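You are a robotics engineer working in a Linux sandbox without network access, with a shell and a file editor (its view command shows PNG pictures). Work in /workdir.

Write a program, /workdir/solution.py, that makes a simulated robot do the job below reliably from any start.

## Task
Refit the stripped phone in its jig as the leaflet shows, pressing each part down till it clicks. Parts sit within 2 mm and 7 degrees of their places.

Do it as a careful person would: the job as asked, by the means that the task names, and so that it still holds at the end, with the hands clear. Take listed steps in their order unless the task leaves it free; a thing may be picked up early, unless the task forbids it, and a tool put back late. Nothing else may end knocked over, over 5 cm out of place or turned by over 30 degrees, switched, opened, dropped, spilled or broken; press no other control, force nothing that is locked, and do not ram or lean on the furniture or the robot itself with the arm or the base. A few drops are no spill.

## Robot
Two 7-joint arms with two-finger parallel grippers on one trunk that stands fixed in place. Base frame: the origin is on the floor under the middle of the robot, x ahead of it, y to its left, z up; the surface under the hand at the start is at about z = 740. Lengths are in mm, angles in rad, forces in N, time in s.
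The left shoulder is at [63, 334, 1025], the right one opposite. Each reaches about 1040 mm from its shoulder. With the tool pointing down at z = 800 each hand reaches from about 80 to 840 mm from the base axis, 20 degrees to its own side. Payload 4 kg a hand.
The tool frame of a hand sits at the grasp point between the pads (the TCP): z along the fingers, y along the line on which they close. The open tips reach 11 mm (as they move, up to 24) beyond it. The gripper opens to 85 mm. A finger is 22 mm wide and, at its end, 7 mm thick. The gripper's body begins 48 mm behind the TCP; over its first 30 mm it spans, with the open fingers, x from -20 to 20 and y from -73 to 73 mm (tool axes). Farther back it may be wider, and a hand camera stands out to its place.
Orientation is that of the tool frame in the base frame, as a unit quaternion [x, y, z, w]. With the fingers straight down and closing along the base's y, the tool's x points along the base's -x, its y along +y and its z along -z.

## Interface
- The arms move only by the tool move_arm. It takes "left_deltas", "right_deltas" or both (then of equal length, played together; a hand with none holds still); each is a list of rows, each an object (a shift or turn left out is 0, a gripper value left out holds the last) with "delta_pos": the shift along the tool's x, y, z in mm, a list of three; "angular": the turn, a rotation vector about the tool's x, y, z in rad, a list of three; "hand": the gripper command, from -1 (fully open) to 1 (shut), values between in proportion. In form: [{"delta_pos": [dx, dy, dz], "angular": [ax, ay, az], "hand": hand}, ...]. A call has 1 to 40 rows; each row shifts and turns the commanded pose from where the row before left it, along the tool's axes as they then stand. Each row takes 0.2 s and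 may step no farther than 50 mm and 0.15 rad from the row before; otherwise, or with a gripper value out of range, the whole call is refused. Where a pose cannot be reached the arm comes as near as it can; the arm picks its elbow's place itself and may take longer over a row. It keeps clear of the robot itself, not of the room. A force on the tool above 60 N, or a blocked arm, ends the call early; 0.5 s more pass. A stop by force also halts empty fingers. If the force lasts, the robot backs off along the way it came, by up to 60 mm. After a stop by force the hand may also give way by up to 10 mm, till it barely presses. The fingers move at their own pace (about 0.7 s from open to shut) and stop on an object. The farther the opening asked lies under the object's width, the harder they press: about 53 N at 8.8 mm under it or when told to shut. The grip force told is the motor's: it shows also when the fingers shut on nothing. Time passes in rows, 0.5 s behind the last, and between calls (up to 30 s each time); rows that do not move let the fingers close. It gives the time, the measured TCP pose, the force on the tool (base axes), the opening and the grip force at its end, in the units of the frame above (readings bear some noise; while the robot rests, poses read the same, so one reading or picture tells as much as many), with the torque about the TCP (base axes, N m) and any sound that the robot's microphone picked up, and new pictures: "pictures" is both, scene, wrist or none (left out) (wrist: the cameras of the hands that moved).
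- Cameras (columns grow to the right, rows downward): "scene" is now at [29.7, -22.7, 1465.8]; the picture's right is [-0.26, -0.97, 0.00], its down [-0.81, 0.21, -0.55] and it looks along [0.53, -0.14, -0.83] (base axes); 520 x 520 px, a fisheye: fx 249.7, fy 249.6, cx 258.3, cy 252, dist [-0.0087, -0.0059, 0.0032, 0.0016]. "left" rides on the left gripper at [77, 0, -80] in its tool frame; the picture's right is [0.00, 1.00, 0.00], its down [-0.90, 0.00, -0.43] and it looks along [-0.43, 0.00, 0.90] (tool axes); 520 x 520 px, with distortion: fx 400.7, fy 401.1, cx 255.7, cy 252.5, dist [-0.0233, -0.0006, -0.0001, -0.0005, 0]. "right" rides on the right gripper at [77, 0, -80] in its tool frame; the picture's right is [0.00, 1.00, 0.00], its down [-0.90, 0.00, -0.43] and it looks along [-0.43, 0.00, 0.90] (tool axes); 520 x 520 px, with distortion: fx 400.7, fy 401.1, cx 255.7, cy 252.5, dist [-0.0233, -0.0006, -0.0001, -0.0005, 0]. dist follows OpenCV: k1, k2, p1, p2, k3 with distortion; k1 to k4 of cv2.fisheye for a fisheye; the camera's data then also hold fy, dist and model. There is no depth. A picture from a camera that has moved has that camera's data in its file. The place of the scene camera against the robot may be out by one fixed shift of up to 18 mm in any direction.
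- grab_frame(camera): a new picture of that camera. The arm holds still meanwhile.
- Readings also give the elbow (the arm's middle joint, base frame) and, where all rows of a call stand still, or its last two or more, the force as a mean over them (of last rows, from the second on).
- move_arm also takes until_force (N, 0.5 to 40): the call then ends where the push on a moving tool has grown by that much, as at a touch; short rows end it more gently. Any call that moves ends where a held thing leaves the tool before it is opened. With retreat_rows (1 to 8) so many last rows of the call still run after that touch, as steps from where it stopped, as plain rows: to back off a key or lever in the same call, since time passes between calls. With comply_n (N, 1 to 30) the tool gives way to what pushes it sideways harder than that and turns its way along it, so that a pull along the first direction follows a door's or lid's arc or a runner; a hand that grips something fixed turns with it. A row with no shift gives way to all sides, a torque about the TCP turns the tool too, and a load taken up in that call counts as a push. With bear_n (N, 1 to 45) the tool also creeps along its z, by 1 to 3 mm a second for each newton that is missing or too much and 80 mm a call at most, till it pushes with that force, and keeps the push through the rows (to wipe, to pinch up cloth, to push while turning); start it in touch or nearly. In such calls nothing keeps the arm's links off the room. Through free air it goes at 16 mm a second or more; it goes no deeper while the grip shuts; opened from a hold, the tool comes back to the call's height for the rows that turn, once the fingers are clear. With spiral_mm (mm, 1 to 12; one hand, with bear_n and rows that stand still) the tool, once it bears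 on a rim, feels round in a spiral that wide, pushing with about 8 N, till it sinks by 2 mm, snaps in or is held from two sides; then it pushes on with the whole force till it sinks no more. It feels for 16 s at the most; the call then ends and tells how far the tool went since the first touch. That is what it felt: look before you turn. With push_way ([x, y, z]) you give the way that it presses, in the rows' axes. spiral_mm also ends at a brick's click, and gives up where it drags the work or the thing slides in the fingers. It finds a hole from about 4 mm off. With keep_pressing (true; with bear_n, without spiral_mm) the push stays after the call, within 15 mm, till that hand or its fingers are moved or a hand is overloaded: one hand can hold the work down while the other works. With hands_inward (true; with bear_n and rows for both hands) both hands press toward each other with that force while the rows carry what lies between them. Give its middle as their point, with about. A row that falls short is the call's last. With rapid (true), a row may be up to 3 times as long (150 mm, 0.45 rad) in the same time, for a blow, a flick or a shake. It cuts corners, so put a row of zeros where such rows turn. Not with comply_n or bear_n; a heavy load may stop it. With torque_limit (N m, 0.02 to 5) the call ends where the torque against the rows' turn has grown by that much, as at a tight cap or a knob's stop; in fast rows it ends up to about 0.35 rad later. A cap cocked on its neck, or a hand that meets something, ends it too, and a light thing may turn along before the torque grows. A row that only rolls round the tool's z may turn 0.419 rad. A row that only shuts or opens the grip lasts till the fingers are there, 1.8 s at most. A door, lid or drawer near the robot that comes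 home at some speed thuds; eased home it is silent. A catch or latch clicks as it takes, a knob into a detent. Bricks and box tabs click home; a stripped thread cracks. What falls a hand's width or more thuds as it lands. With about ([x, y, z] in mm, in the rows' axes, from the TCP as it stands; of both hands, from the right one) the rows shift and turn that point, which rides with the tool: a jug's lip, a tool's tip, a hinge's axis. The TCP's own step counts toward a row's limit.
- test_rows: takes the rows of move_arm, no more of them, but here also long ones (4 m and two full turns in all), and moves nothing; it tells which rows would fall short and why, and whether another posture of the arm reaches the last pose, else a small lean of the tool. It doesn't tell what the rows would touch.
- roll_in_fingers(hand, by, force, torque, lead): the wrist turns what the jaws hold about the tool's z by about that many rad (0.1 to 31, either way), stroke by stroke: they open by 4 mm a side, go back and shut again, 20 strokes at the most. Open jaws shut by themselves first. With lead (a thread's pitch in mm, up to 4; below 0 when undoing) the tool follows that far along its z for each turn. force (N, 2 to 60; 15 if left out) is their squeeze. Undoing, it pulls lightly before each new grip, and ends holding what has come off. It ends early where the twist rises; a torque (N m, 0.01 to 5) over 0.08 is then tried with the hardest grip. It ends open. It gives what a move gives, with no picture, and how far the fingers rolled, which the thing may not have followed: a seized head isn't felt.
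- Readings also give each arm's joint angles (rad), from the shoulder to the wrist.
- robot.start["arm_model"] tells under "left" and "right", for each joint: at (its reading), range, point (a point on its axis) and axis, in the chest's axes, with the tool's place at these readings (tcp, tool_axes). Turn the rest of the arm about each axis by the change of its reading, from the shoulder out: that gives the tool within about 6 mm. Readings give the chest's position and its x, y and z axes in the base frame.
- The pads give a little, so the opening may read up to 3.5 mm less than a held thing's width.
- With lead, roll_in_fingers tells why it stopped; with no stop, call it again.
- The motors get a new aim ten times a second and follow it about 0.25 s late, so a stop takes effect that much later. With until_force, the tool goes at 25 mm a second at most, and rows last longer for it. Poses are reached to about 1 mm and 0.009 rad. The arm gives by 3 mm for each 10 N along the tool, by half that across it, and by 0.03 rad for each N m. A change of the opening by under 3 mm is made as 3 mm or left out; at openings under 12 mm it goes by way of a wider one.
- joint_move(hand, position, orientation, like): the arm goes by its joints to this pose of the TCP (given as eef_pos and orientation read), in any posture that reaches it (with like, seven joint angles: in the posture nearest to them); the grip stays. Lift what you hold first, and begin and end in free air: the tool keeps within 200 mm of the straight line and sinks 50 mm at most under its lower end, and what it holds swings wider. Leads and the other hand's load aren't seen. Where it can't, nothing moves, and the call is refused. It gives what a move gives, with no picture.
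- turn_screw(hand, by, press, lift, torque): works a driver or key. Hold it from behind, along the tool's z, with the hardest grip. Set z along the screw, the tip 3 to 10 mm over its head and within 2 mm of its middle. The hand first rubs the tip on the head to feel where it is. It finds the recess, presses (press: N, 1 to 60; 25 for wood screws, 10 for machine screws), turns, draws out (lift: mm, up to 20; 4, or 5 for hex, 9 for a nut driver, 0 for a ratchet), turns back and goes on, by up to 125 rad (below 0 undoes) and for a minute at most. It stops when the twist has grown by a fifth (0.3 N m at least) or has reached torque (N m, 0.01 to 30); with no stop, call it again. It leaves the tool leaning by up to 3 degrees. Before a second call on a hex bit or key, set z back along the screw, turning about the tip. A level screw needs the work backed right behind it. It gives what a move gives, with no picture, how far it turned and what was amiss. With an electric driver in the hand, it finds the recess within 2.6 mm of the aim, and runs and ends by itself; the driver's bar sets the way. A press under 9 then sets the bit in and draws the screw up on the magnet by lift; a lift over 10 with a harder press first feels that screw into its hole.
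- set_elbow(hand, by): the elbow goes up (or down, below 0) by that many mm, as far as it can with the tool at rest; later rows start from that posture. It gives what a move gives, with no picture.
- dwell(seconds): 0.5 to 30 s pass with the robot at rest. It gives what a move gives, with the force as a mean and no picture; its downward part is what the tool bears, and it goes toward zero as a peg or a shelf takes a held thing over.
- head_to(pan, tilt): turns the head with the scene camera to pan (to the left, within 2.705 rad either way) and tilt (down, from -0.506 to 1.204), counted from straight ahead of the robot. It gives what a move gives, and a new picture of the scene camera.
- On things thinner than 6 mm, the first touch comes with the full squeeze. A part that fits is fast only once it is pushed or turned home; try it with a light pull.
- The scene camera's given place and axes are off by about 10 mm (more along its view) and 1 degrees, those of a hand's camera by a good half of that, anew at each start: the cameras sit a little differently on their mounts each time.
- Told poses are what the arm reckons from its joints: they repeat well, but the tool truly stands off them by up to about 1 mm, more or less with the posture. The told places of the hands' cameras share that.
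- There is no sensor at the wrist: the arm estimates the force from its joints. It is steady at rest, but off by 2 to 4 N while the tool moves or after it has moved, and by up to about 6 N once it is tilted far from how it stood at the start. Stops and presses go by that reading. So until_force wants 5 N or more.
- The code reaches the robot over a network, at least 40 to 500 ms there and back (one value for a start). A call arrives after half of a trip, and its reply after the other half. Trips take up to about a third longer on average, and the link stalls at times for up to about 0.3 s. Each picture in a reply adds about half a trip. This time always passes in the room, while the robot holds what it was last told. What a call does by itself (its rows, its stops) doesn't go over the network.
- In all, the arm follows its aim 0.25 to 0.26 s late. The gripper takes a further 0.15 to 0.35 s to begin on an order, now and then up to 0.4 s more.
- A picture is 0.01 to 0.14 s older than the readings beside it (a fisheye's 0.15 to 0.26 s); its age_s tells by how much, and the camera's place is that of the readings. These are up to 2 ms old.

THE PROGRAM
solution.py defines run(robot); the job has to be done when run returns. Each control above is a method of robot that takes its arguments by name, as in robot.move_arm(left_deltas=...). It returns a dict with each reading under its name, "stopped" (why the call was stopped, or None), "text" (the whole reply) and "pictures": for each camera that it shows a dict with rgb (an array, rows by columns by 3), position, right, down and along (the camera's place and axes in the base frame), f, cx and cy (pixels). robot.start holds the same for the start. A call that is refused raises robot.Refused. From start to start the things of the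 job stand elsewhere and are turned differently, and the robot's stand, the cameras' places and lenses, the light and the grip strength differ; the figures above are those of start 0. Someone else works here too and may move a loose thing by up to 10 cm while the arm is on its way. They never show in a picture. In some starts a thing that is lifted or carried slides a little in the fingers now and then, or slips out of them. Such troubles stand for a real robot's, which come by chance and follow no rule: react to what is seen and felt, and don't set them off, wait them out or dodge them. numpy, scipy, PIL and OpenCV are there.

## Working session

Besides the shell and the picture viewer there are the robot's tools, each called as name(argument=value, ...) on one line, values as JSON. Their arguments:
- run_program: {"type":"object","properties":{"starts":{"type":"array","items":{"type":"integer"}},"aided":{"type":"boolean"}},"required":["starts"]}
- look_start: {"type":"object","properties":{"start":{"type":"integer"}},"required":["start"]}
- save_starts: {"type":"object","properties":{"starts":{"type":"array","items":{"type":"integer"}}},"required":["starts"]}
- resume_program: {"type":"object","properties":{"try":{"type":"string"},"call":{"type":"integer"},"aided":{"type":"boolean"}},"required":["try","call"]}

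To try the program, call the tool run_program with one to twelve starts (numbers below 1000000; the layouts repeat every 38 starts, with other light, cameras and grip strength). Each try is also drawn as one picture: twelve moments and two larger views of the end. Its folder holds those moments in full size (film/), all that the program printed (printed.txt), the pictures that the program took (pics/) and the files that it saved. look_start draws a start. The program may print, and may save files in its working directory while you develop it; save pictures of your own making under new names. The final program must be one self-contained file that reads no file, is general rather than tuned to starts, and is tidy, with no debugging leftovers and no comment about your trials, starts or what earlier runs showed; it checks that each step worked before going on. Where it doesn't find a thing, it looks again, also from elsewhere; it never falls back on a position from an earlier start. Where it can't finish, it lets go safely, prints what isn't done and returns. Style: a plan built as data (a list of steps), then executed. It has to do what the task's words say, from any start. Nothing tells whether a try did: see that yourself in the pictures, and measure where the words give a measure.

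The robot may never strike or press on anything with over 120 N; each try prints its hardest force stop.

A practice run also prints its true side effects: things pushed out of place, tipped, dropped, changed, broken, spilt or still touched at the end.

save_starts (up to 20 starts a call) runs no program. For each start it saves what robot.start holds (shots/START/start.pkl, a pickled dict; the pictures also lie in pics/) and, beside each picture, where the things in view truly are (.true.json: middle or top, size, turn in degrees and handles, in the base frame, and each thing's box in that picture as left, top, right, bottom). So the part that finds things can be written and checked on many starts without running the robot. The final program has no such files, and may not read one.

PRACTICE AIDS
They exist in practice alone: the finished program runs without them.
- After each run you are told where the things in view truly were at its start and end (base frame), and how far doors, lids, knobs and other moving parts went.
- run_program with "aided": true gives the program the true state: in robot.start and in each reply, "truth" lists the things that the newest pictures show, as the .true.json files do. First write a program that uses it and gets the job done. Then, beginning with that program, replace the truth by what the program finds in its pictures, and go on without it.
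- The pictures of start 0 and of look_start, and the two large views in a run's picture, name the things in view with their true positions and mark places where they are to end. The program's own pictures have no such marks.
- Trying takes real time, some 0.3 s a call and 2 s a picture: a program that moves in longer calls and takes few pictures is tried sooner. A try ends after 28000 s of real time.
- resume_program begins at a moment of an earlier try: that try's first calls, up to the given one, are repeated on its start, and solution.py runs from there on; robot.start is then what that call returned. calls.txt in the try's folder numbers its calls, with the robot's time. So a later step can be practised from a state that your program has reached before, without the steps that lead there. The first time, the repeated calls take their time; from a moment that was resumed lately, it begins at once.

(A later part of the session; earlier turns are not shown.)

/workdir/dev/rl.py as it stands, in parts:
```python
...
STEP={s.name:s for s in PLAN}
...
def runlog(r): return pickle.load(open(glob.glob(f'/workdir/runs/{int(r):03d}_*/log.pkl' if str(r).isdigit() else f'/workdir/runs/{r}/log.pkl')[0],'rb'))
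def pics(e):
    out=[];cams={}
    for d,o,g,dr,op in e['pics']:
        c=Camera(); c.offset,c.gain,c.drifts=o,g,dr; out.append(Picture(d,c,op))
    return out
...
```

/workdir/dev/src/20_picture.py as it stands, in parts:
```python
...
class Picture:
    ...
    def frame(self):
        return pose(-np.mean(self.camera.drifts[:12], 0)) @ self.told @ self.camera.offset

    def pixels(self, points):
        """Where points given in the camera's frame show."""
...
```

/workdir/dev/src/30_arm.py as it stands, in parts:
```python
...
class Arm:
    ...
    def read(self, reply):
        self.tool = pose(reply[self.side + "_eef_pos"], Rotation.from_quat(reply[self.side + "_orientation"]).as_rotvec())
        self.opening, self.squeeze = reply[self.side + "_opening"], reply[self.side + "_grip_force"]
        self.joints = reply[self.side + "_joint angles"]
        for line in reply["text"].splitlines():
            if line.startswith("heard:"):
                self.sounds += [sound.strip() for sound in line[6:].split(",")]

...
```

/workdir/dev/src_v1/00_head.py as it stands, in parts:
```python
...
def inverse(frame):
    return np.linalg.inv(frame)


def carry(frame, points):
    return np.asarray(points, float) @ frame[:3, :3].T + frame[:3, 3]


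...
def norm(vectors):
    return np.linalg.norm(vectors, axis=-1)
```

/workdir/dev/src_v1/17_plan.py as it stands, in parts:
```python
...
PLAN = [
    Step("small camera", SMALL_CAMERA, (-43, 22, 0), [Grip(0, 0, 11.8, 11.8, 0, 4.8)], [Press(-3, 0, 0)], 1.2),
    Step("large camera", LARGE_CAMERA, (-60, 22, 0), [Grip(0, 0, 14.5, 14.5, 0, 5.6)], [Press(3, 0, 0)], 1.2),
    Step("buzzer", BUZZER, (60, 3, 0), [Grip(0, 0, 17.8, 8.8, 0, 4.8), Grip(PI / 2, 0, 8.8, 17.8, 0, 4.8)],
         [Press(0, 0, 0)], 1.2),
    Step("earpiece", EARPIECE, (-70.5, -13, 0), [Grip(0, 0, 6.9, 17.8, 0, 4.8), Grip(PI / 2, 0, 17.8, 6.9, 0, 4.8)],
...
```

```bash
cd /workdir; cat dev/src/30_arm.py dev/src/40_moves.py
```

```text
# ---------------------------------------------------------------- the arms

UPPER_ARM, FOREARM, WRIST = 421.0, 314.0, (0, 0, -310)


class Trouble(Exception):
    """A step that did not go as it should."""


def pointing(yaw, lean=(0, 0), at=(0, 0, 0)):
    """The tool with its fingers down, turned about the vertical and then leant about a level axis."""
    return pose(at, (*lean, 0)) @ flat(0, 0, 0, yaw) @ np.diag([-1.0, 1.0, -1.0, 1.0])


def bearing(tool):
    """The yaw and the lean that 'pointing' needs to give this tool."""
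    axis = np.cross(-UP, tool[:3, 2])
    lean = axis / max(norm(axis), 1e-9) * math.atan2(norm(axis), -tool[2, 2])
    return yaw_of(pose(turn=-lean) @ tool) + PI, lean[:2]


def raised(frame, height):
    return pose(height * UP) @ frame


class Arm:
    def __init__(self, robot, side):
        self.robot, self.side, self.sign = robot, side, 1 if side == "right" else -1
        self.shoulder = np.add(robot.start["chest position"], (60, -330 * self.sign, 0))
        self.camera, self.sounds = Camera(), []
        self.read(robot.start)
        self.aim = self.tool

    def read(self, reply):
        self.tool = pose(reply[self.side + "_eef_pos"], Rotation.from_quat(reply[self.side + "_orientation"]).as_rotvec())
        self.opening, self.squeeze = reply[self.side + "_opening"], reply[self.side + "_grip_force"]
        self.joints = reply[self.side + "_joint angles"]
        for line in reply["text"].splitlines():
            if line.startswith("heard:"):
                self.sounds += [sound.strip() for sound in line[6:].split(",")]

    def wrist(self, tool):
        """How far the wrist stands from the shoulder, in which direction, and how far it has to roll."""
        offset = carry(tool, WRIST) - self.shoulder
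        azimuth = math.atan2(offset[1], offset[0])
        return norm(offset), azimuth, wrap(bearing(tool)[0] - azimuth - PI)

    def reaches(self, tool):
        """Whether the arm gets to a pose with its elbow up and its wrist well bent."""
        distance, azimuth, roll = self.wrist(tool)
        if not (250 < distance < 728 and abs(roll) < 2.75):
            return False
        rise = math.asin((carry(tool, WRIST)[2] - self.shoulder[2]) / distance)
        forearm = rise - math.acos((FOREARM ** 2 + distance ** 2 - UPPER_ARM ** 2) / (2 * FOREARM * distance))
        fingers = math.atan2(tool[2, 2], tool[0, 2] * math.cos(azimuth) + tool[1, 2] * math.sin(azimuth))
        return 0.25 < forearm - fingers < 1.9

    @property
    def strayed(self):
        """Whether the elbow has crept sideways, as it does in the course of many moves."""
        return not 0.05 < self.joints[2] + 0.2 * self.sign * self.wrist(self.tool)[2] < 0.9

    def path(self, start, goal, step=45.0):
        """Poses on the straight way between two poses; the wrist rolls within its range."""
        ends = [np.r_[tool[:3, 3], sum(self.wrist(tool)[1:]) + PI, bearing(tool)[1]] for tool in (start, goal)]
        change = ends[1] - ends[0]
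        count = max(1, math.ceil(norm(change[:3]) / step), math.ceil(norm(change[3:]) / 0.13))
        return [pointing(p[3], p[4:], p[:3]) for p in np.linspace(*ends, count + 1)[1:]]

    def play(self, rows, **guard):
        """Run the rows; gives whether a touch ended them."""
        for first in range(0, len(rows), 40):
            reply = self.robot.move_arm(**{self.side + "_deltas": rows[first:first + 40]}, **guard)
            self.read(reply)
            if reply["stopped"] or "out of reach" in reply["text"]:
                self.aim = self.tool
                if not (guard and reply["stopped"]):
                    raise Trouble(f"the {self.side} arm was stopped ({reply['stopped'] or 'out of reach'})")
                return True
        return False

    def move(self, *goals, step=45.0, **guard):
        """Go through the poses in turn; gives whether a touch ended the move."""
        rows = []
        for goal in goals:
            for waypoint in self.path(self.aim, goal, step):
                change, self.aim = inverse(self.aim) @ waypoint, waypoint
                rows.append({"delta_pos": change[:3, 3].tolist(), "angular": turn_of(change).tolist()})
        touched = self.play(rows + [{}] * (0 if guard else 2), **guard)
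        if not guard:
            miss = inverse(self.aim) @ self.tool
            self.aim = self.aim @ pose(0.4 * miss[:3, 3], 0.4 * turn_of(miss))
        return touched

    def settle(self, goal, within=(0.5, 0.5, 1.5)):
        """Go to a pose, and anew from a little higher while the arm comes to rest too far from it."""
        for attempt in range(4):
            if attempt or norm((self.aim - goal)[:3, 3]) < 3:
                self.move(raised(goal, 4))
            self.move(goal, step=15)
            if (abs(self.tool - goal)[:3, 3] < within).all():
                break

    def lower(self, goal, force):
        """Go slowly toward a pose till the push has grown by the force; gives whether it did."""
        return self.move(goal, step=3, until_force=force)

    def grip(self, opening):
        self.play([{"hand": float(np.clip(1 - opening / 42.5, -1, 1))}])
        self.play([{}] * 2)

    @property
    def rest(self):
        return pointing(PI, at=self.shoulder + (340, 0, -55))

    def swing(self, goal):
        """Go to a pose high over the table by the joints, which puts the elbow up and a little inward."""
        self.read(self.robot.joint_move(
            hand=self.side, position=goal[:3, 3].tolist(), orientation=Rotation.from_matrix(goal[:3, :3]).as_quat().tolist(),
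            like=[0.4, 0.3, 0.4, 1.9, 0, 0.8, 0]))
        self.aim = goal

    def look(self):
        data = self.robot.grab_frame(camera=self.side)["pictures"][self.side]
        self.camera.drifts.append(data["position"] - carry(self.tool, CAMERA_MOUNT[:3, 3]))
        return Picture(data, self.camera, self.opening)


def viewing(eye, forward=0.0):
    """The tool pose that has its camera at the eye, looking down and by an angle forward."""
    return pose(eye, (0, -forward, 0)) @ flat(0, 0, 0, PI / 2) @ np.diag([-1.0, 1.0, -1.0, 1.0]) @ inverse(CAMERA_MOUNT)
# ---------------------------------------------------------------- choosing moves

# A way to take a part: 'play' is how much wider than the part the fingers open, 'held' the part's pose in the tool.
Grasp = namedtuple("Grasp", "cost grip play tool held")
# 'goal' is "seat", "aside" or "press"; for "aside", 'pitch' is the tool's when it lays the part down.
Move = namedtuple("Move", "cost step goal arm grasp pitch")

PITCHES = (0, 0.1, 0.2, 0.35, 0.5, 0.65, 0.8, -0.1, -0.2, -0.35, -0.5, -0.65)     # above 0 the camera swings up


def pitched(yaw, pitch):
    return pointing(yaw) @ pose(turn=(0, pitch, 0))


def finger_ends(opening, pitch, inset):
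    """Takes a frame at the fingers' ends, near their lower corner if they are pitched, to the tool's."""
    return pose(((11 - inset) * np.clip(pitch / 0.2, -1, 1), 0, -tip_depth(opening)))


def grasps(step, place, relief):
    """All ways to take a part in which the hand clears its surroundings and both pads get enough of it."""
    for turn, grip in product(range(step.shape.symmetry), step.grips):
        part = place @ flat(0, 0, 0, turn * 2 * PI / step.shape.symmetry)
        frame = part @ flat(grip.middle, 0, (grip.low + grip.high) / 2, grip.turn)
        spread = np.mgrid[-0.475:0.5:0.05, -0.5:0.6, -0.475:0.5:0.05].transpose(2, 1, 3, 0).reshape(2, -1, 3)
        faces = carry(frame, spread * (grip.length, grip.width, grip.high - grip.low))
        slope, yaw = math.asin(np.clip(frame[2, 1], -1, 1)), math.atan2(frame[1, 1], frame[0, 1]) - PI / 2
        if abs(slope) > 0.6:
            continue
        tips = [(x, y * grip.width, tip_depth(grip.width)) for x in (-11, 11) for y in (-0.5, 0.5)]
        enough = min(30.0, grip.length * (grip.high - grip.low - 2.1))
        rolls = (0, slope / 2, slope) if abs(slope) > 0.07 else (0,)
        for roll, flip, pitch, slide in product(rolls, (0, PI), PITCHES, (0, -3, 3, -6, 6, -10, 10, -14, 14)):
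            tool = (flat(*frame[:3, 3], yaw) @ pose((slide, 0, 0), (roll, 0, 0)) @ pitched(flip, pitch)
                    @ finger_ends(grip.width, pitch, 4))
            tool = raised(tool, faces[..., 2].min() + 0.7 - carry(tool, tips)[:, 2].min())
            for play in (9, 5):
                clear = raised(tool, max(0, relief.lift(carry(tool, hand_skin(grip.width, play))) + 0.6))
                x, _, z = carry(inverse(clear), faces).T
                area = ((abs(x) < 10) & (z < tips[0][2] - 1.3)).mean(0).min() * grip.length * (grip.high - grip.low)
                if area > min(8.0, 0.6 * enough):
                    cost = 3 * abs(pitch) + 0.08 * abs(slide) + 0.15 * (9 - play) + 3 * max(0, 1 - area / enough)
                    yield Grasp(cost, grip, play, clear, inverse(clear) @ part)


def effort(arm, tool):
    """The cost of getting the arm to a pose: infinite out of reach."""
    if not (arm.reaches(tool) and arm.reaches(raised(tool, 35))):
        return math.inf
    distance, _, roll = arm.wrist(tool)
    return max(0, distance - 660) / 80 + 3 * max(0, abs(roll) - 2.1) ** 2 + max(0, 330 - distance) / 80


def detour(arm, tool):
    """A small cost that keeps the choice with the arm and the posture of the last look."""
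    return 0.4 * (norm(arm.aim[:3, 3] - tool[:3, 3]) > 150) + 0.4 * min(1, 3 * norm(turn_of(inverse(arm.aim) @ tool)))


def taking_moves(bench, arms, step, to_seat=True, without=()):
    """The possible moves that take a loose part to its seat or, dearer, lay it down nearer and flatter."""
    place, relief = bench.loose[step.shape], bench.relief(without=(step.shape, *without))
    lean_to = PI / 2 if tilt_of(place) > 2.2 else 0
    for grasp in grasps(step, place, relief):
        at_seat = raised(bench.seat(step), PROUD) @ inverse(grasp.held)
        drop = relief.lift(carry(at_seat, hand_skin(grasp.grip.width, 4))) + 0.3
        swing = abs(wrap(yaw_of(grasp.tool @ grasp.held) - yaw_of(bench.phone)))
        righting, pitch = min((3 * abs(tilt_of(pitched(0, pitch) @ grasp.held) - lean_to) + 0.5 * abs(pitch), pitch)
                              for pitch in PITCHES)
        stand = np.ptp(carry(pitched(0, pitch) @ grasp.held, step.shape.solids.vertices)[..., 2])
        for arm in arms:
            cost = grasp.cost + effort(arm, grasp.tool) + detour(arm, grasp.tool)
            if to_seat and tilt_of(place) < 0.07 and drop < step.drop:
                yield Move(cost + effort(arm, at_seat) + 0.5 * max(drop, 0) + 0.3 * swing, step, "seat", arm, grasp, 0)
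            if righting < 2.0:
                yield Move(cost + 4 + 2 * righting + 0.1 * stand, step, "aside", arm, grasp, pitch)


def pressing_moves(bench, arms, step, press):
    """The possible ways to put the fingers' ends on a part that lies at its seat."""
    top = raised(bench.seat(step), PROUD + step.shape.height)
    for arm, flip, pitch in product(arms, (0, PI), PITCHES):
        tool = top @ flat(press.x, press.y, 0, step.grips[0].turn) @ pitched(flip, pitch) @ finger_ends(press.opening, 4 * pitch, 0)
        grasp = Grasp(0, step.grips[0], 9, tool, None)
        yield Move(effort(arm, tool) + detour(arm, tool) + 8 * abs(pitch), step, "press", arm, grasp, pitch)


def alike(one, other):
    """Whether two moves put the same arm to the same part in about the same posture."""
    change = inverse(one.grasp.tool) @ other.grasp.tool
    return one.step is other.step and one.arm is other.arm and norm(change[:3, 3]) < 25 and norm(turn_of(change)) < 0.3


def cheapest(moves, failures=()):
    """The best of the moves; those like one that has failed count as dearer."""
    moves = sorted((move for move in moves if move.cost < math.inf), key=lambda move: move.cost)
    return min(moves, key=lambda move: move.cost + 1.5 * sum(alike(move, failed) for failed in failures), default=None)
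```

```bash
cd /workdir; cat dev/src/50_work.py; cat dev/dbg.py dev/rl.py dev/build.sh dev/ed.py dev/pl.sh
```

```text
# ---------------------------------------------------------------- the work

class Unfinished(Exception):
    """A step that cannot be done."""


class Fitter:
    def __init__(self, robot):
        self.arms = [Arm(robot, side) for side in ("right", "left")]
        self.bench, self.active, self.surveys = None, None, 0
        self.load, self.failures = np.zeros((0, 3)), []

    # ------------------------------------------------------------ getting about

    def skin(self, arm):
        return np.r_[hand_skin(round(min(arm.opening, 85)), 0), self.load]

    def park(self):
        """Take the working arm back to its resting pose and posture."""
        arm, self.active = self.active, None
        if arm:
            self.travel(arm, arm.rest)
            arm.swing(arm.rest)

    def use(self, arm):
        if self.active is not arm or arm.strayed:
            self.park()
        self.active = arm

    def over(self, arm, tool):
        """The tool raised or lowered to the height at which it travels."""
        points = carry(tool, self.skin(arm))
        lift = self.bench.phone[2, 3] + CLEAR - points[:, 2].min()
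        return raised(tool, np.clip(self.bench.relief().lift(points) + 4, lift, lift + 20))

    def rise(self, arm):
        clear = self.over(arm, arm.aim)
        if clear[2, 3] > arm.aim[2, 3] + 2:
            arm.move(clear, step=12)

    def travel(self, arm, goal):
        """Go to a pose in the clear, by a way nearer to the robot where the straight one is not free."""
        step = 25 if len(self.load) else 45
        if self.bench is None:
            arm.move(goal, step=step)
            return
        self.rise(arm)
        relief, skin = self.bench.relief(), self.skin(arm)
        for back, up in ((0, 0), (0, 20), (60, 20), (120, 30), (200, 40), (280, 60)):
            limit = max(arm.aim[0, 3], goal[0, 3]) - back
            stops = [pose((min(0, limit - end[0, 3]), 0, up)) @ end for end in (arm.aim, goal) if up] + [goal]
            ways = [tool for start, end in zip([arm.aim] + stops, stops) for tool in arm.path(start, end, 12)]
            if all(relief.lift(carry(tool, skin)) < -1 for tool in ways):
                for stop in stops:
                    arm.move(stop, step=step)
                return
        raise Trouble("there is no free way")

    # ------------------------------------------------------------ looking

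    def scan(self, arm):
        """Pictures of the arm's half of the table, from other places each time."""
        self.park()
        if arm.opening < 80:
            arm.grip(85)
        pictures, shift = [], (0, 1, -1)[self.surveys % 3]
        for row, (x, forward) in enumerate(((500, -0.3), (600, 0), (680, 0.35))):
            for side in (400, 200, 0)[::(-1) ** row]:
                arm.swing(viewing((x - 35 * abs(shift), -arm.sign * min(side + 60 * shift, 420), 990), forward))
                pictures.append(arm.look())
        arm.swing(arm.rest)
        return pictures

    def begin(self):
        """Look over the table, calibrate both hand cameras and chart what lies there."""
        for arm in self.arms:
            arm.swing(arm.rest)
        for _ in range(3):
            scans = {arm: self.scan(arm) for arm in self.arms}
            self.surveys += 1
            hands = {}
            for arm, pictures in scans.items():
                balance(arm.camera, pictures)
                hands[arm] = find_fingers(arm.camera, pictures)
            pictures = sum(scans.values(), [])
            score, rough = Chart(pictures, flat(630, 0, 760), (500, 700), 3.0).spot(PHONE)[0]
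            fits = []
            for arm in self.arms[::-1] if score > 0.9 else []:
                self.use(arm)
                close = []
                for offset in ((0, 45, 200), (0, -45, 200), (-10, 0, 145)):
                    self.travel(arm, viewing(rough[:3, 3] + offset))
                    close.append(arm.look())
                fits.append(calibrate(hands[arm], close, rough))
            if fits and all(share > 0.45 for _, share in fits):
                self.bench = Bench(flat(*(fits[0][0] + fits[1][0])[:3, 3] / 2, yaw_of(fits[0][0] + fits[1][0])))
                self.bench.chart_stands(pictures)
                self.bench.chart_parts(pictures)
                return
        raise Unfinished("the phone is not to be seen")

    def survey(self):
        pictures = [picture for arm in self.arms for picture in self.scan(arm)]
        self.surveys += 1
        self.bench.chart_stands(pictures)
        self.bench.chart_parts(pictures)

    def inspect(self, step, arm, tool, opening):
        """Measure a part and its neighbours in two pictures from over a tool pose; gives whether it is there."""
        self.use(arm)
        self.rise(arm)
        if abs(arm.opening - opening) > 3:
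            arm.grip(opening)
        skin, relief = self.skin(arm), self.bench.relief()
        over = self.over(arm, tool)
        ahead = flat(0, 0, 0, yaw_of(over))[:3, :3]
        others = [pose(ahead @ shift) @ over for shift in ((-50, 0, 0), (-30, 35, 10), (-30, -35, 10), (0, 45, 15),
                                                           (0, -45, 15), (35, 0, 20), (0, 0, 40))]
        others = [other for other in others if arm.reaches(other) and relief.lift(carry(other, skin)) < -3]
        pictures = []
        for view in others[:1] + [over]:
            self.travel(arm, view)
            pictures.append(arm.look())
        return self.bench.observe(step.shape, pictures)

    # ------------------------------------------------------------ deciding

    def choose(self, step):
        """The best next move for a part: press it, take it, or first take away what is in the way."""
        bench = self.bench
        if bench.is_set_in(step):
            return cheapest(pressing_moves(bench, self.arms, step, step.presses[0]), self.failures)
        move = cheapest(taking_moves(bench, self.arms, step), self.failures)
        for other in PLAN:
            if move is None and other is not step and other.shape in bench.loose:
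                near = norm((bench.loose[other.shape] - bench.loose[step.shape])[:2, 3]) < 110
                if near and cheapest(taking_moves(bench, self.arms, step, without=[other.shape])):
                    move = cheapest(taking_moves(bench, self.arms, other, to_seat=False), self.failures)
        return move

    def plain_view(self, step):
        """An arm and a tool pose from which to look at a part for which there is no move yet."""
        place, relief = self.bench.loose[step.shape], self.bench.relief()
        views = []
        for arm, yaw, pitch, up in product(self.arms, np.arange(12) * PI / 6, PITCHES[:7], (30, 60)):
            tool = pose(place[:3, 3] + up * UP) @ pitched(yaw, pitch) @ finger_ends(45, 0, 0)
            if relief.lift(carry(tool, hand_skin(45, 0))) < -3:
                views.append(Move(effort(arm, tool) + detour(arm, tool) + pitch + up / 100, step, "look", arm,
                                  Grasp(0, step.grips[0], 45 - step.grips[0].width, tool, None), pitch))
        return cheapest(views, self.failures)

    def advance(self, step):
        """Look at a part from where the next move begins, and make that move if it still is the best."""
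        move = self.choose(step) or self.plain_view(step)
        if move is None:
            self.bench.next_lead(step.shape)
            return
        try:
            if not self.inspect(move.step, move.arm, move.grasp.tool, move.grasp.grip.width + move.grasp.play):
                self.failures.append(move)
                self.bench.next_lead(move.step.shape)
                return
            final = self.choose(step)
            if final is None:
                raise Trouble("there is no way to take it")
            if alike(move, final):
                self.press(final) if final.goal == "press" else self.transfer(final)
        except Trouble as trouble:
            print(f"{move.step.name}: {trouble}")
            self.failures.append(move)
            self.let_go()

    def fit(self, step):
        """Bring one part to its seat and press it home."""
        searches = 0
        for _ in range(MOST_MOVES):
            if step.shape in self.bench.loose:
                self.advance(step)
            elif searches < MOST_SEARCHES:
                searches += 1
                self.survey()
            if step in self.bench.fitted:
                return
        raise Unfinished(f"the {step.name} could not be " + ("fitted" if step.shape in self.bench.loose else "found"))

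    # ------------------------------------------------------------ handling

    def check_hold(self, arm, grip):
        if arm.squeeze < 5 or abs(arm.opening - grip.width) > 3.6:
            raise Trouble("the part is not in the fingers")

    def transfer(self, move):
        """Pick a part up and put it where the move says."""
        arm, grasp, shape = move.arm, move.grasp, move.step.shape
        place, opening = grasp.tool @ grasp.held, grasp.grip.width + grasp.play
        if abs(arm.opening - opening) > 1.5:
            arm.grip(opening)
        self.travel(arm, self.over(arm, grasp.tool))
        arm.settle(raised(grasp.tool, 8), (0.1 * grasp.play, 0.1 * grasp.play, 2))
        gap, higher = -self.bench.relief(without=[shape]).lift(carry(grasp.tool, hand_skin(opening, 0))), 0
        if gap < 3 and arm.lower(raised(grasp.tool, -10), 6):
            higher = max(-1.5, arm.tool[2, 3] - grasp.tool[2, 3] + gap + 0.3)
            if higher > 2.2:
                raise Trouble("something is in the way of the fingers")
        arm.settle(raised(grasp.tool, higher), (1.2, 1.2, 0.45))
        arm.grip(grasp.grip.width - 4)
        self.check_hold(arm, grasp.grip)
        miss = (inverse(arm.tool) @ raised(place, higher))[:3, 3] - grasp.held[:3, 3]
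        held = pose(miss * (1, 0, 1)) @ grasp.held
        arm.sounds.clear()
        self.load = carry(held, shape.solids.skin(4))
        del self.bench.loose[shape]
        try:
            self.rise(arm)
            self.check_hold(arm, grasp.grip)
            if move.goal == "seat":
                held = self.set_in(move, held)
            else:
                self.lay_aside(move, held)
            self.check_hold(arm, grasp.grip)
        finally:
            self.bench.loose[shape] = arm.tool @ held
        arm.grip(grasp.grip.width + 4)
        self.load = self.load[:0]
        self.rise(arm)

    def set_in(self, move, held):
        """Measure the held part against the phone and lower it into its pocket; gives its pose in the tool."""
        arm, step, bench = move.arm, move.step, self.bench
        self.travel(arm, self.over(arm, bench.seat(step) @ inverse(held)))
        self.check_hold(arm, move.grasp.grip)
        held = bench.observe_held(step.shape, held, arm.look())
        goal = raised(bench.seat(step), PROUD) @ inverse(held)
        arm.settle(raised(goal, 6))
        for _ in range(3):
            arm.lower(raised(goal, -10), 8)
            if norm((arm.tool - goal)[:2, 3]) < 0.9:
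                break
            arm.settle(raised(goal, 6))
        return held

    def lay_aside(self, move, held):
        """Lay the held part on bare mat, where both arms reach it."""
        arm, shape, relief = move.arm, move.step.shape, self.bench.relief()
        spots = relief.free_spots(shape.size.max() / 2 + 24)
        spots = spots[np.argsort(norm(spots - (510, 0)) + 0.3 * norm(spots - arm.tool[:2, 3]))]
        for spot in spots[:200]:
            options = []
            for yaw in np.arange(8) * PI / 4:
                tool = pitched(yaw, move.pitch)
                tool = pose((*(spot - carry(tool @ held, (0, 0, shape.height / 2))[:2]), 0)) @ tool
                tool = raised(tool, self.bench.table - carry(tool, self.skin(arm))[:, 2].min())
                if relief.lift(carry(tool, hand_skin(move.grasp.grip.width, 9))) < 1.5:
                    options.append((effort(arm, tool) + 0.2 * abs(wrap(yaw - bearing(arm.aim)[0])), yaw, tool))
            if options and min(options)[0] < math.inf:
                tool = min(options)[2]
                self.travel(arm, self.over(arm, tool))
                arm.move(raised(tool, 7), step=12)
                arm.lower(raised(tool, -5), 6)
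                return
        raise Trouble("there is no room to lay the part down")

    def press(self, move):
        """Press a part that lies in its pocket, harder by degrees, till it clicks."""
        step, arm = move.step, move.arm
        for press in step.presses:
            move = cheapest(pressing_moves(self.bench, [arm], step, press))
            if move is None:
                continue
            arm.grip(press.opening)
            self.travel(arm, self.over(arm, move.grasp.tool))
            for force in (20, 30, 40):
                arm.lower(raised(move.grasp.tool, -28), force)
                if arm.sounds[-1:] == ["snap"]:
                    break
            self.rise(arm)
            if arm.sounds[-1:] == ["snap"]:
                del self.bench.loose[step.shape]
                self.bench.fitted.append(step)
                return
        raise Trouble("it does not click")

    def let_go(self):
        """Set down whatever the working hand holds, and rise clear."""
        arm = self.active
        if len(self.load) and arm.squeeze > 5:
            arm.lower(raised(arm.aim, -60), 6)
        if arm.squeeze > 5 or len(self.load):
            arm.grip(min(85, arm.opening + 8))
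        self.load = self.load[:0]
        if self.bench:
            self.rise(arm)


def run(robot):
    fitter, left_to_do = Fitter(robot), list(PLAN)
    try:
        fitter.begin()
        for step in PLAN:
            fitter.fit(step)
            left_to_do.remove(step)
            print(f"{step.name}: clicked home")
    except (Unfinished, Trouble, robot.Refused) as reason:
        print(f"Stopped: {reason}. Not fitted: {', '.join(step.name for step in left_to_do)}.")
    try:
        if fitter.active:
            fitter.let_go()
            fitter.park()
    except (Trouble, robot.Refused) as reason:
        print(f"The hand could not be taken back to its rest: {reason}.")


# ================================================================ development wrapper
import pickle, time
np.set_printoptions(precision=2, suppress=True, linewidth=200)
TRUE={'small camera':'small camera','large camera':'large camera','buzzer':'buzzer motor','earpiece':'earpiece','main board':'main board','camera clamp':'camera clamp','speaker':'speaker box','charging board':'charging board','battery':'flat battery pack','ribbon':'ribbon link','plug guard':'plug guard'}
STEP={s.shape:s for s in PLAN}; G={'n':0,'T':{},'log':[],'pic':0}
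def say(*a): print(f"[{G['n']}]",*a)
def P(p): return f"({p[0,3]:.1f},{p[1,3]:.1f},{p[2,3]:.1f} y{math.degrees(yaw_of(p)):.1f} t{math.degrees(tilt_of(p)):.0f})"
def TT(shape):
    t=G['T'].get(TRUE[STEP[shape].name]); return '' if not t else f"true({t['centre'][0]:.0f},{t['centre'][1]:.0f},{t['foot_top_z'][0]:.0f} y{t['yaw']:.0f} t{t['tilt']:.0f})"
def REL(b,shape,p):
    o=inverse(b.seat(STEP[shape]))@p
    return f"rel({o[0,3]:.2f},{o[1,3]:.2f},{o[2,3]:.2f} y{math.degrees(wrap(yaw_of(o),2*PI/shape.symmetry)):.1f} t{math.degrees(tilt_of(o)):.1f})" if norm(o[:2,3])<25 else ''
class Spy:
    def __init__(s,r): s.r=r; s.start=r.start; s.Refused=r.Refused; s.note(r.start)
    def note(s,r):
        for t in r.get('truth') or []: G['T'][t['name']]=t
    def __getattr__(s,n):
        def f(**k):
            r=getattr(s.r,n)(**k); G['n']+=1; s.note(r); h=[l for l in r['text'].split('\n') if l.startswith('heard') or 'reach' in l]
            if h or (r.get('stopped') and 'until_force' not in k): say('   ',n,[x[:60] for x in h],'' if 'as much as was asked' in (r.get('stopped') or '') else r.get('stopped'))
            G['last']=r; return r
        return f
def wrap_method(cls,name,after):
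    old=getattr(cls,name)
    def new(*a,**k):
        r=old(*a,**k); after(r,*a,**k); return r
    setattr(cls,name,new)
def state(b): return dict(phone=b.phone,table=b.table,loose={STEP[k].name:v for k,v in b.loose.items()},fitted=[s.name for s in b.fitted],stands={['GREY_BOARD','BEIGE_BOARD','LEAFLET'][[GREY_BOARD,BEIGE_BOARD,LEAFLET].index(k)]:v for k,v in b.stands.items()})
def rec(kind,b,pics,**k): G['log'].append(dict(kind=kind,n=G['n'],state=state(b),truth=dict(G['T']),pics=[(p.data,p.camera.offset,p.camera.gain,list(p.camera.drifts[:12]),p.opening) for p in pics],**k))
_measure=measure
def measure(pictures,shape,guess,cover,rests):
    r=_measure(pictures,shape,guess,cover,rests); say('  measure',STEP[shape].name,f'{r.score:.2f}',*((P(r.place),TT(shape),REL(G['F'].bench,shape,r.place)) if r.place is not None else ())); return r
_obs=Bench.observe
def _o(b,shape,pics): rec('observe',b,pics,name=STEP[shape].name); return _obs(b,shape,pics)
Bench.observe=_o
_oh=Bench.observe_held
def _h(b,shape,held,pic):
    rec('held',b,[pic],name=STEP[shape].name,held=held); r=_oh(b,shape,held,pic); d=r@inverse(held)
    say('  held shift',r[:3,3]-held[:3,3],'turn',np.degrees(turn_of(d)).round(1),'phone',P(b.phone),TT(shape)); return r
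Bench.observe_held=_h
_cp=Bench.chart_parts
def _c(b,pics):
    rec('survey',b,pics); _cp(b,pics)
Bench.chart_parts=_c
wrap_method(Bench,'sift',lambda r,b,shape,spots:say('  chart',STEP[shape].name,P(r[0].place) if r else None,TT(shape),*[f'{l.score:.2f}' for l in r]))
def _show(m): return 'none' if m is None else f"{m.step.name} {m.goal} {m.arm.side} cost {m.cost:.2f} play {m.grasp.play} w {m.grasp.grip.width} lean {norm(bearing(m.grasp.tool)[1]):.2f} put {m.pitch} at {m.grasp.tool[:3,3].round(1)} yaw {wrap(bearing(m.grasp.tool)[0]):.2f}"
wrap_method(Fitter,'choose',lambda r,f,s:say(' choose',_show(r)))
wrap_method(Arm,'lower',lambda r,a,g,force:say(f'    lower F{force}',r,'miss',(a.tool-g)[:3,3],'z %.1f'%a.tool[2,3],'F',G['last'][a.side+'_contact_force']))
wrap_method(Fitter,'check_hold',lambda r,f,a,g:None)
_grip=Arm.grip
def _g(a,o):
    _grip(a,o)
    if a.squeeze>3 and o>0: say(f'    grip {o:.1f} -> {a.opening} {a.squeeze}N z {a.tool[2,3]:.1f}')
Arm.grip=_g
_init=Fitter.__init__
def _i(f,r): _init(f,r); G['F']=f
Fitter.__init__=_i
wrap_method(Fitter,'begin',lambda r,f:pickle.dump((state(f.bench),[(a.camera.offset,a.camera.gain,a.camera.drifts[:12]) for a in f.arms]),open('begin.pkl','wb')))
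_run=run
def run(robot):
    try: _run(Spy(robot))
    finally: pickle.dump(G['log'],open('log.pkl','wb')); print('END'+' '*3000)
exec(open('/workdir/dev/lib.py').read())
import time,os
STEP={s.name:s for s in PLAN}
TRUE={'small camera':'small camera','large camera':'large camera','buzzer':'buzzer motor','earpiece':'earpiece','main board':'main board','camera clamp':'camera clamp','speaker':'speaker box','charging board':'charging board','battery':'flat battery pack','ribbon':'ribbon link','plug guard':'plug guard'}
def runlog(r): return pickle.load(open(glob.glob(f'/workdir/runs/{int(r):03d}_*/log.pkl' if str(r).isdigit() else f'/workdir/runs/{r}/log.pkl')[0],'rb'))
def pics(e):
    out=[];cams={}
    for d,o,g,dr,op in e['pics']:
        c=Camera(); c.offset,c.gain,c.drifts=o,g,dr; out.append(Picture(d,c,op))
    return out
def bench(e):
    s=e['state']; b=Bench(s['phone']); b.table=s['table']; b.loose={STEP[k].shape:v for k,v in s['loose'].items()}; b.fitted=[STEP[k] for k in s['fitted']]; b.stands={globals()[k]:v for k,v in s['stands'].items()}; b.leads={st.shape:[] for st in PLAN}; return b
def tpose(t): return flat(*t['centre'][:2],t['foot_top_z'][0],math.radians(t['yaw']))
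def P(p): return f"({p[0,3]:.1f},{p[1,3]:.1f},{p[2,3]:.1f} y{math.degrees(yaw_of(p)):.1f} t{math.degrees(tilt_of(p)):.0f})"
def label(im,t): im=im.copy(); cv2.putText(im,t,(2,12),0,.45,(255,255,0)); return im
def show(ch): return np.clip(ch.rgb,0,255).astype(np.uint8).transpose(1,0,2)[::-1,::-1].copy()
#!/bin/bash
# build.sh [extra files]: concatenates the sources into solution.py
cd /workdir; python3 - "$@" <<'P'
import glob,sys
parts=[open(f).read().rstrip('\n') for f in sorted(glob.glob('dev/src/*.py'))+sys.argv[1:]]
open('solution.py','w').write('\n\n\n'.join(p.lstrip('\n') for p in parts)+'\n')
P
python3 -c "import ast;ast.parse(open('/workdir/solution.py').read())"; wc -l solution.py
def sub(f,a,b):
    import glob
    p=glob.glob('/workdir/dev/src/'+f+'*')[0]; s=open(p).read(); assert s.count(a)==1,(f,a,s.count(a)); open(p,'w').write(s.replace(a,b))
def between(f,a,b,new):
    import glob
    p=glob.glob('/workdir/dev/src/'+f+'*')[0]; s=open(p).read(); i=s.index(a); j=s.index(b,i) if b else len(s); open(p,'w').write(s[:i]+new+s[j:])
#!/bin/bash
# pl.sh dir [pattern to drop]
grep -v "^END\|${2:-XXXX}" /workdir/runs/$1*/printed.txt | sed 's/^[^:]*printed.txt://; s/  */ /g' | cut -c1-165 | uniq
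```

```bash
cd /workdir; cat dev/lib.py | head -40; cat dev/truepose.py dev/t_find.py dev/sl.py dev/x_data.py; cat dev/t_plan.py; tail -3 /tmp/mon.txt
```

```text
import glob,pickle,sys
sys.path.insert(0,'/workdir/dev')
from mont import mont
for _f in sorted(glob.glob('/workdir/dev/src/*.py')): exec(compile(open(_f).read(),_f,'exec'))
np.set_printoptions(precision=2,suppress=True,linewidth=200)
def ortho(pic,frame,w,h,s,z=0):
    u=(np.arange(int(w*s))+.5)/s-w/2; v=h/2-(np.arange(int(h*s))+.5)/s
    X=np.stack([*np.meshgrid(u,v),np.full((len(v),len(u)),z)],-1)
    m=pic.pixels(carry(inverse(pic.frame)@frame,X)).astype(np.float32)
    return cv2.remap(pic.data['rgb'],m,None,cv2.INTER_CUBIC)
def ticks(o,w,h,S,st=5):
    o=o.copy()
    for u in range(-200,200,st):
        x=int((u+w/2)*S); y=int((h/2-u)*S)
        if 0<=x<o.shape[1]: cv2.line(o,(x,0),(x,6),(0,255,255),1); cv2.putText(o,str(u),(x-8,17),0,.35,(0,255,255))
        if 0<=y<o.shape[0]: cv2.line(o,(0,y),(6,y),(0,255,255),1); cv2.putText(o,str(u),(8,y+4),0,.35,(0,255,255))
    return o
def overlay(pic,shape,seen,half=60,S=4,gamma=.8,dots=True):
    P=shape.edges[0]; c=pic.pixels(carry(seen,P.mean(0)))
    M=np.array([[S,0,S*(half-c[0])],[0,S,S*(half-c[1])]],float)
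    im=cv2.warpAffine(((pic.data['rgb']/255.)**gamma*255).astype(np.uint8),M,(int(2*half*S),)*2,flags=cv2.INTER_CUBIC)
    if dots:
        pts,n,t,w,st=find_edges(pic,shape,seen,1.5); u=pic.pixels(carry(seen,pts)); r=abs((u*n).sum(1)-t)
        for q,a,b in zip(u,r,st): cv2.circle(im,tuple(np.round((q-c+half)*S).astype(int)),1,(0,255,0) if a<.7 and b>.4 else (255,0,255),-1)
    return im
def matgain(raws):
    px=np.concatenate([p['rgb'][::4,::4].reshape(-1,3) for p in raws]).astype(float)
    t=tones(px); k=(t[:,1]<-0.12)&(t[:,1]>-0.5)&(t[:,2]<0.05)&(px[:,1]>60)
    return np.float32(COLOURS['mat'][0]/np.median(px[k],0))
exec(open('/workdir/dev/rl.py').read())
from multiprocessing import Pool
def true_place(e,b,P_,name=None):
    name=name or e['name']; t=e['truth'][TRUE[name]]; sh=STEP[name].shape; tilt=math.radians(t['tilt'])
    if t['tilt']<3: return fit_shape(P_,sh,tpose(t),[1,1,.5,1e-3,1e-3,.03],b.cover,reaches=(4,3,2,1.5)).place
    if t['tilt']>170: return raised(tpose(t),sh.height)@pose(turn=(PI,0,0))
    best=[]
    for way in np.arange(24)*PI/12:
      for dy in (-.2,0,.2) if .4<tilt<3 else (0,):
        R=pose(turn=(tilt*math.cos(way),tilt*math.sin(way),0))@flat(0,0,0,math.radians(t['yaw'])+dy)
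        if abs(wrap(yaw_of(R)-math.radians(t['yaw'])))>.2: continue
        p=pose(np.array(t['centre'])-carry(R,(0,0,sh.height/2)))@R
        best.append(fit_shape(P_,sh,p,[1,1,1,.05,.05,.05],b.cover,reaches=(5,3,2,1.5)))
    return best_of(best).place
def work(r):
    L=runlog(r); out=[]
    for i,e in enumerate(L):
        if e['kind']=='observe' and TRUE[e['name']] in e['truth']:
            b=bench(e); t=e['truth'][TRUE[e['name']]]
            if norm(b.loose[STEP[e['name']].shape][:2,3]-t['centre'][:2])<30: out.append((i,true_place(e,b,pics(e))))
    return r,dict(out)
if __name__=='__main__':
    cv2.setNumThreads(1); f='/workdir/dev/trues.pkl'; D=pickle.load(open(f,'rb')) if os.path.exists(f) else {}
    D.update(Pool(2).map(work,[os.path.basename(d) for a in sys.argv[1:] for d in glob.glob(f'/workdir/runs/{a}*')])); pickle.dump(D,open(f,'wb'))
exec(open('/workdir/dev/sl.py').read())
NAME={v:k for k,v in SH.items()}
def work(s):
    W,C,T,ph=scene(s); t=time.time(); b=Bench(ph); b.chart_stands(W); rec={}
    orig=b.next_lead
    def nl(sh): rec[NAME[sh]]=list(b.leads[sh]); orig(sh)
    b.next_lead=nl; b.chart_parts(W)
    st={NAME.get(k,'refit leaflet'):v for k,v in b.stands.items()}
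    return rec,st,T,ph,time.time()-t
if __name__=='__main__':
    from multiprocessing import Pool
    cv2.setNumThreads(1); ss=[int(a) for a in sys.argv[1:]] or range(38)
    R=dict(zip(ss,Pool(2).map(work,ss))); pickle.dump(R,open('dev/found.pkl','wb'))
    E=[];B=[]
    for s,(rec,st,T,ph,t) in R.items():
        o=[]
        for n,l in rec.items():
            d=[norm(f.place[:2,3]-T[n]['centre'][:2]) for f in l]
            if not d or d[0]>6: o.append(f"{n[:7]}:"+','.join(f'{f.score:.2f}@{x:.0f}' for f,x in zip(l,d)))
            elif T[n]['tilt']<3: E.append(np.r_[l[0].place[:3,3]-tpose(T[n])[:3,3],l[0].score])
        for n in ('grey module board','beige module board'): B.append(np.r_[st[n][:2,3]-T[n]['centre'][:2],math.degrees(wrap(yaw_of(st[n])-math.radians(T[n]['yaw'])))])
        lf=tpose(T['refit leaflet'])@pose((0,-96.5,0)); e=inverse(lf)@st['refit leaflet']
        if o or norm(e[:2,3])>8: print(s,f'{t:.0f}s',*o,'leaf',e[:2,3].round())
    E=np.array(E);B=np.array(B); print(E.mean(0),E.std(0),abs(E).max(0),B.std(0),abs(B).max(0))
exec(open('/workdir/dev/sv.py').read().split("if __name__")[0])
import time
CALS=pickle.load(open('/workdir/dev/cals.pkl','rb'))
SH={'large camera':LARGE_CAMERA,'small camera':SMALL_CAMERA,'earpiece':EARPIECE,'camera clamp':CLAMP,'main board':MAIN_BOARD,'plug guard':PLUG_GUARD,'buzzer motor':BUZZER,'charging board':CHARGING_BOARD,'speaker box':SPEAKER,'flat battery pack':BATTERY,'ribbon link':RIBBON,'grey module board':GREY_BOARD,'beige module board':BEIGE_BOARD}
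def scene(s):
    L,cams,T=survey_log(s)
    for k,c in cams.items(): c.offset,c.gain=CALS[s][0][k]
    P=[Picture(d,cams[d['side']],d['opening']) for d in L]
    return [p for p in P if p.data['tag']=='survey'],[p for p in P if p.data['tag']=='phone'],T,CALS[s][1][0]
def tpose(t): return flat(*t['centre'][:2],t['foot_top_z'][0],math.radians(t['yaw']))
def show(ch): return np.clip(ch.rgb,0,255).astype(np.uint8).transpose(1,0,2)[::-1,::-1].copy()
def _o2(b,shape,pics): rec('observe',b,pics,name=STEP[shape].name,tag=G['tag']); return True
Bench.observe=_o2
def run(robot):
    try:
        f=Fitter(Spy(robot)); f.begin(); b=f.bench; bad=[]
        for st in PLAN:
            t=G['T'].get(TRUE[st.name])
            if t and (st.shape not in b.loose or norm(b.loose[st.shape][:2,3]-t['centre'][:2])>12):
                b.loose[st.shape]=flat(*t['centre'][:2],t['centre'][2]-2.5,math.radians(t['yaw'])); say('MISSED',st.name)
        for st in sorted([s for s in PLAN if s.shape in b.loose],key=lambda s:b.loose[s.shape][1,3]):
            m=cheapest(taking_moves(b,f.arms,st)) or f.plain_view(st); G['tag']='part'
            try:
                if m: f.inspect(st,m.arm,m.grasp.tool,m.grasp.grip.width+m.grasp.play)
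                else: say('NOVIEW',st.name)
            except Trouble as e: say('TROUBLE',st.name,e)
        f.park()
    finally: pickle.dump(G['log'],open('log.pkl','wb')); print('END'+' '*3000)
exec(open('/workdir/dev/sl.py').read())
NAME={v:k for k,v in SH.items()}
class FakeRobot:
    start={'chest position':[0,0,1024.7],'text':''}
    for k in ('left','right'): start.update({k+'_eef_pos':[400,330 if k=='left' else -330,970],k+'_orientation':[1,0,0,0],k+'_opening':85,k+'_grip_force':0})
def truth_bench(s):
    L,c,T=survey_log(s); b=Bench(flat(*T['stripped phone']['centre'][:2],760,-PI/2))
    b.stands={SH[n]:tpose(T[n]) for n in ('grey module board','beige module board')}; b.stands[LEAFLET]=tpose(T['refit leaflet'])@pose((0,-96.5,0))
    b.loose={st.shape:tpose(T[NAME[st.shape]]) for st in PLAN}; return b,T
def work(s):
    b,T=truth_bench(s); f=Fitter(FakeRobot); f.bench=b; o=[]; t0=time.time()
    for st in PLAN:
        if T[NAME[st.shape]]['tilt']<3:
            m=f.choose(st)
            if m is None: o.append(f'{st.name}: NONE')
            elif m.goal!='seat' or m.cost>2.5: o.append(f'{st.name}: {m.step.name if m.step is not st else ""} {m.goal} {m.arm.side[0]} {m.cost:.1f} lean {norm(bearing(m.grasp.tool)[1]):.2f} p{m.grasp.play}')
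        if cheapest(pressing_moves(b,f.arms,st,st.presses[0])) is None: o.append(st.name+' NOPRESS')
        del b.loose[st.shape]; b.fitted.append(st)
    return f'{s} {time.time()-t0:.0f}s '+' | '.join(o)
if __name__=='__main__':
    from multiprocessing import Pool
    cv2.setNumThreads(1)
    for l in Pool(2).imap(work,[int(a) for a in sys.argv[1:]] or range(38)): print(l)
05:01:52 0 362 3622 0.32
05:02:22 0 344 3640 0.25
05:02:52 0 348 3636 0.15
```

```bash
cd /workdir; cat dev/mont.py; cat > dev/tmp.py <<'E'
exec(open('/workdir/dev/rl.py').read())
D=pickle.load(open('dev/trues.pkl','rb')); ims=[]
for r in ['028_start77','028_start78','028_start80','028_start90','028_start93','028_start110']:
    L=runlog(r); row={}
    for i,p in D[r].items():
        e=L[i]; pic=pics(e)[0]; sh=STEP[e['name']].shape
        c=pic.pixels(carry(inverse(pic.frame)@p,(0,0,3))); s=(max(sh.size.max(),25)+25)*pic.data['f']/norm(p[:3,3]-pic.frame[:3,3])
        M=np.array([[120/s,0,60-c[0]*120/s],[0,120/s,60-c[1]*120/s]])
        row[e['name']]=cv2.warpAffine(np.clip(pic.image*1.3,0,255).astype(np.uint8),M,(120,120),flags=cv2.INTER_CUBIC)
    ims.append(np.hstack([row.get(s.name,np.zeros((120,120,3),np.uint8)) for s in PLAN]))
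cv2.imwrite('/tmp/a.png',np.vstack(ims)[...,::-1])
E
python3 dev/tmp.py
```

```text
import sys,cv2,numpy as np
def mont(ims,n,out,scale=1.0,rot=False):
    ims=[cv2.resize(np.rot90(i,2).copy() if rot else i,None,fx=scale,fy=scale,interpolation=cv2.INTER_CUBIC if scale>1 else cv2.INTER_AREA) for i in ims]
    h=max(i.shape[0] for i in ims); w=max(i.shape[1] for i in ims)
    W=np.zeros((h*((len(ims)+n-1)//n),w*n,3),np.uint8)
    for k,i in enumerate(ims): W[k//n*h:k//n*h+i.shape[0],k%n*w:k%n*w+i.shape[1]]=i
    cv2.imwrite(out,W[...,::-1])
```

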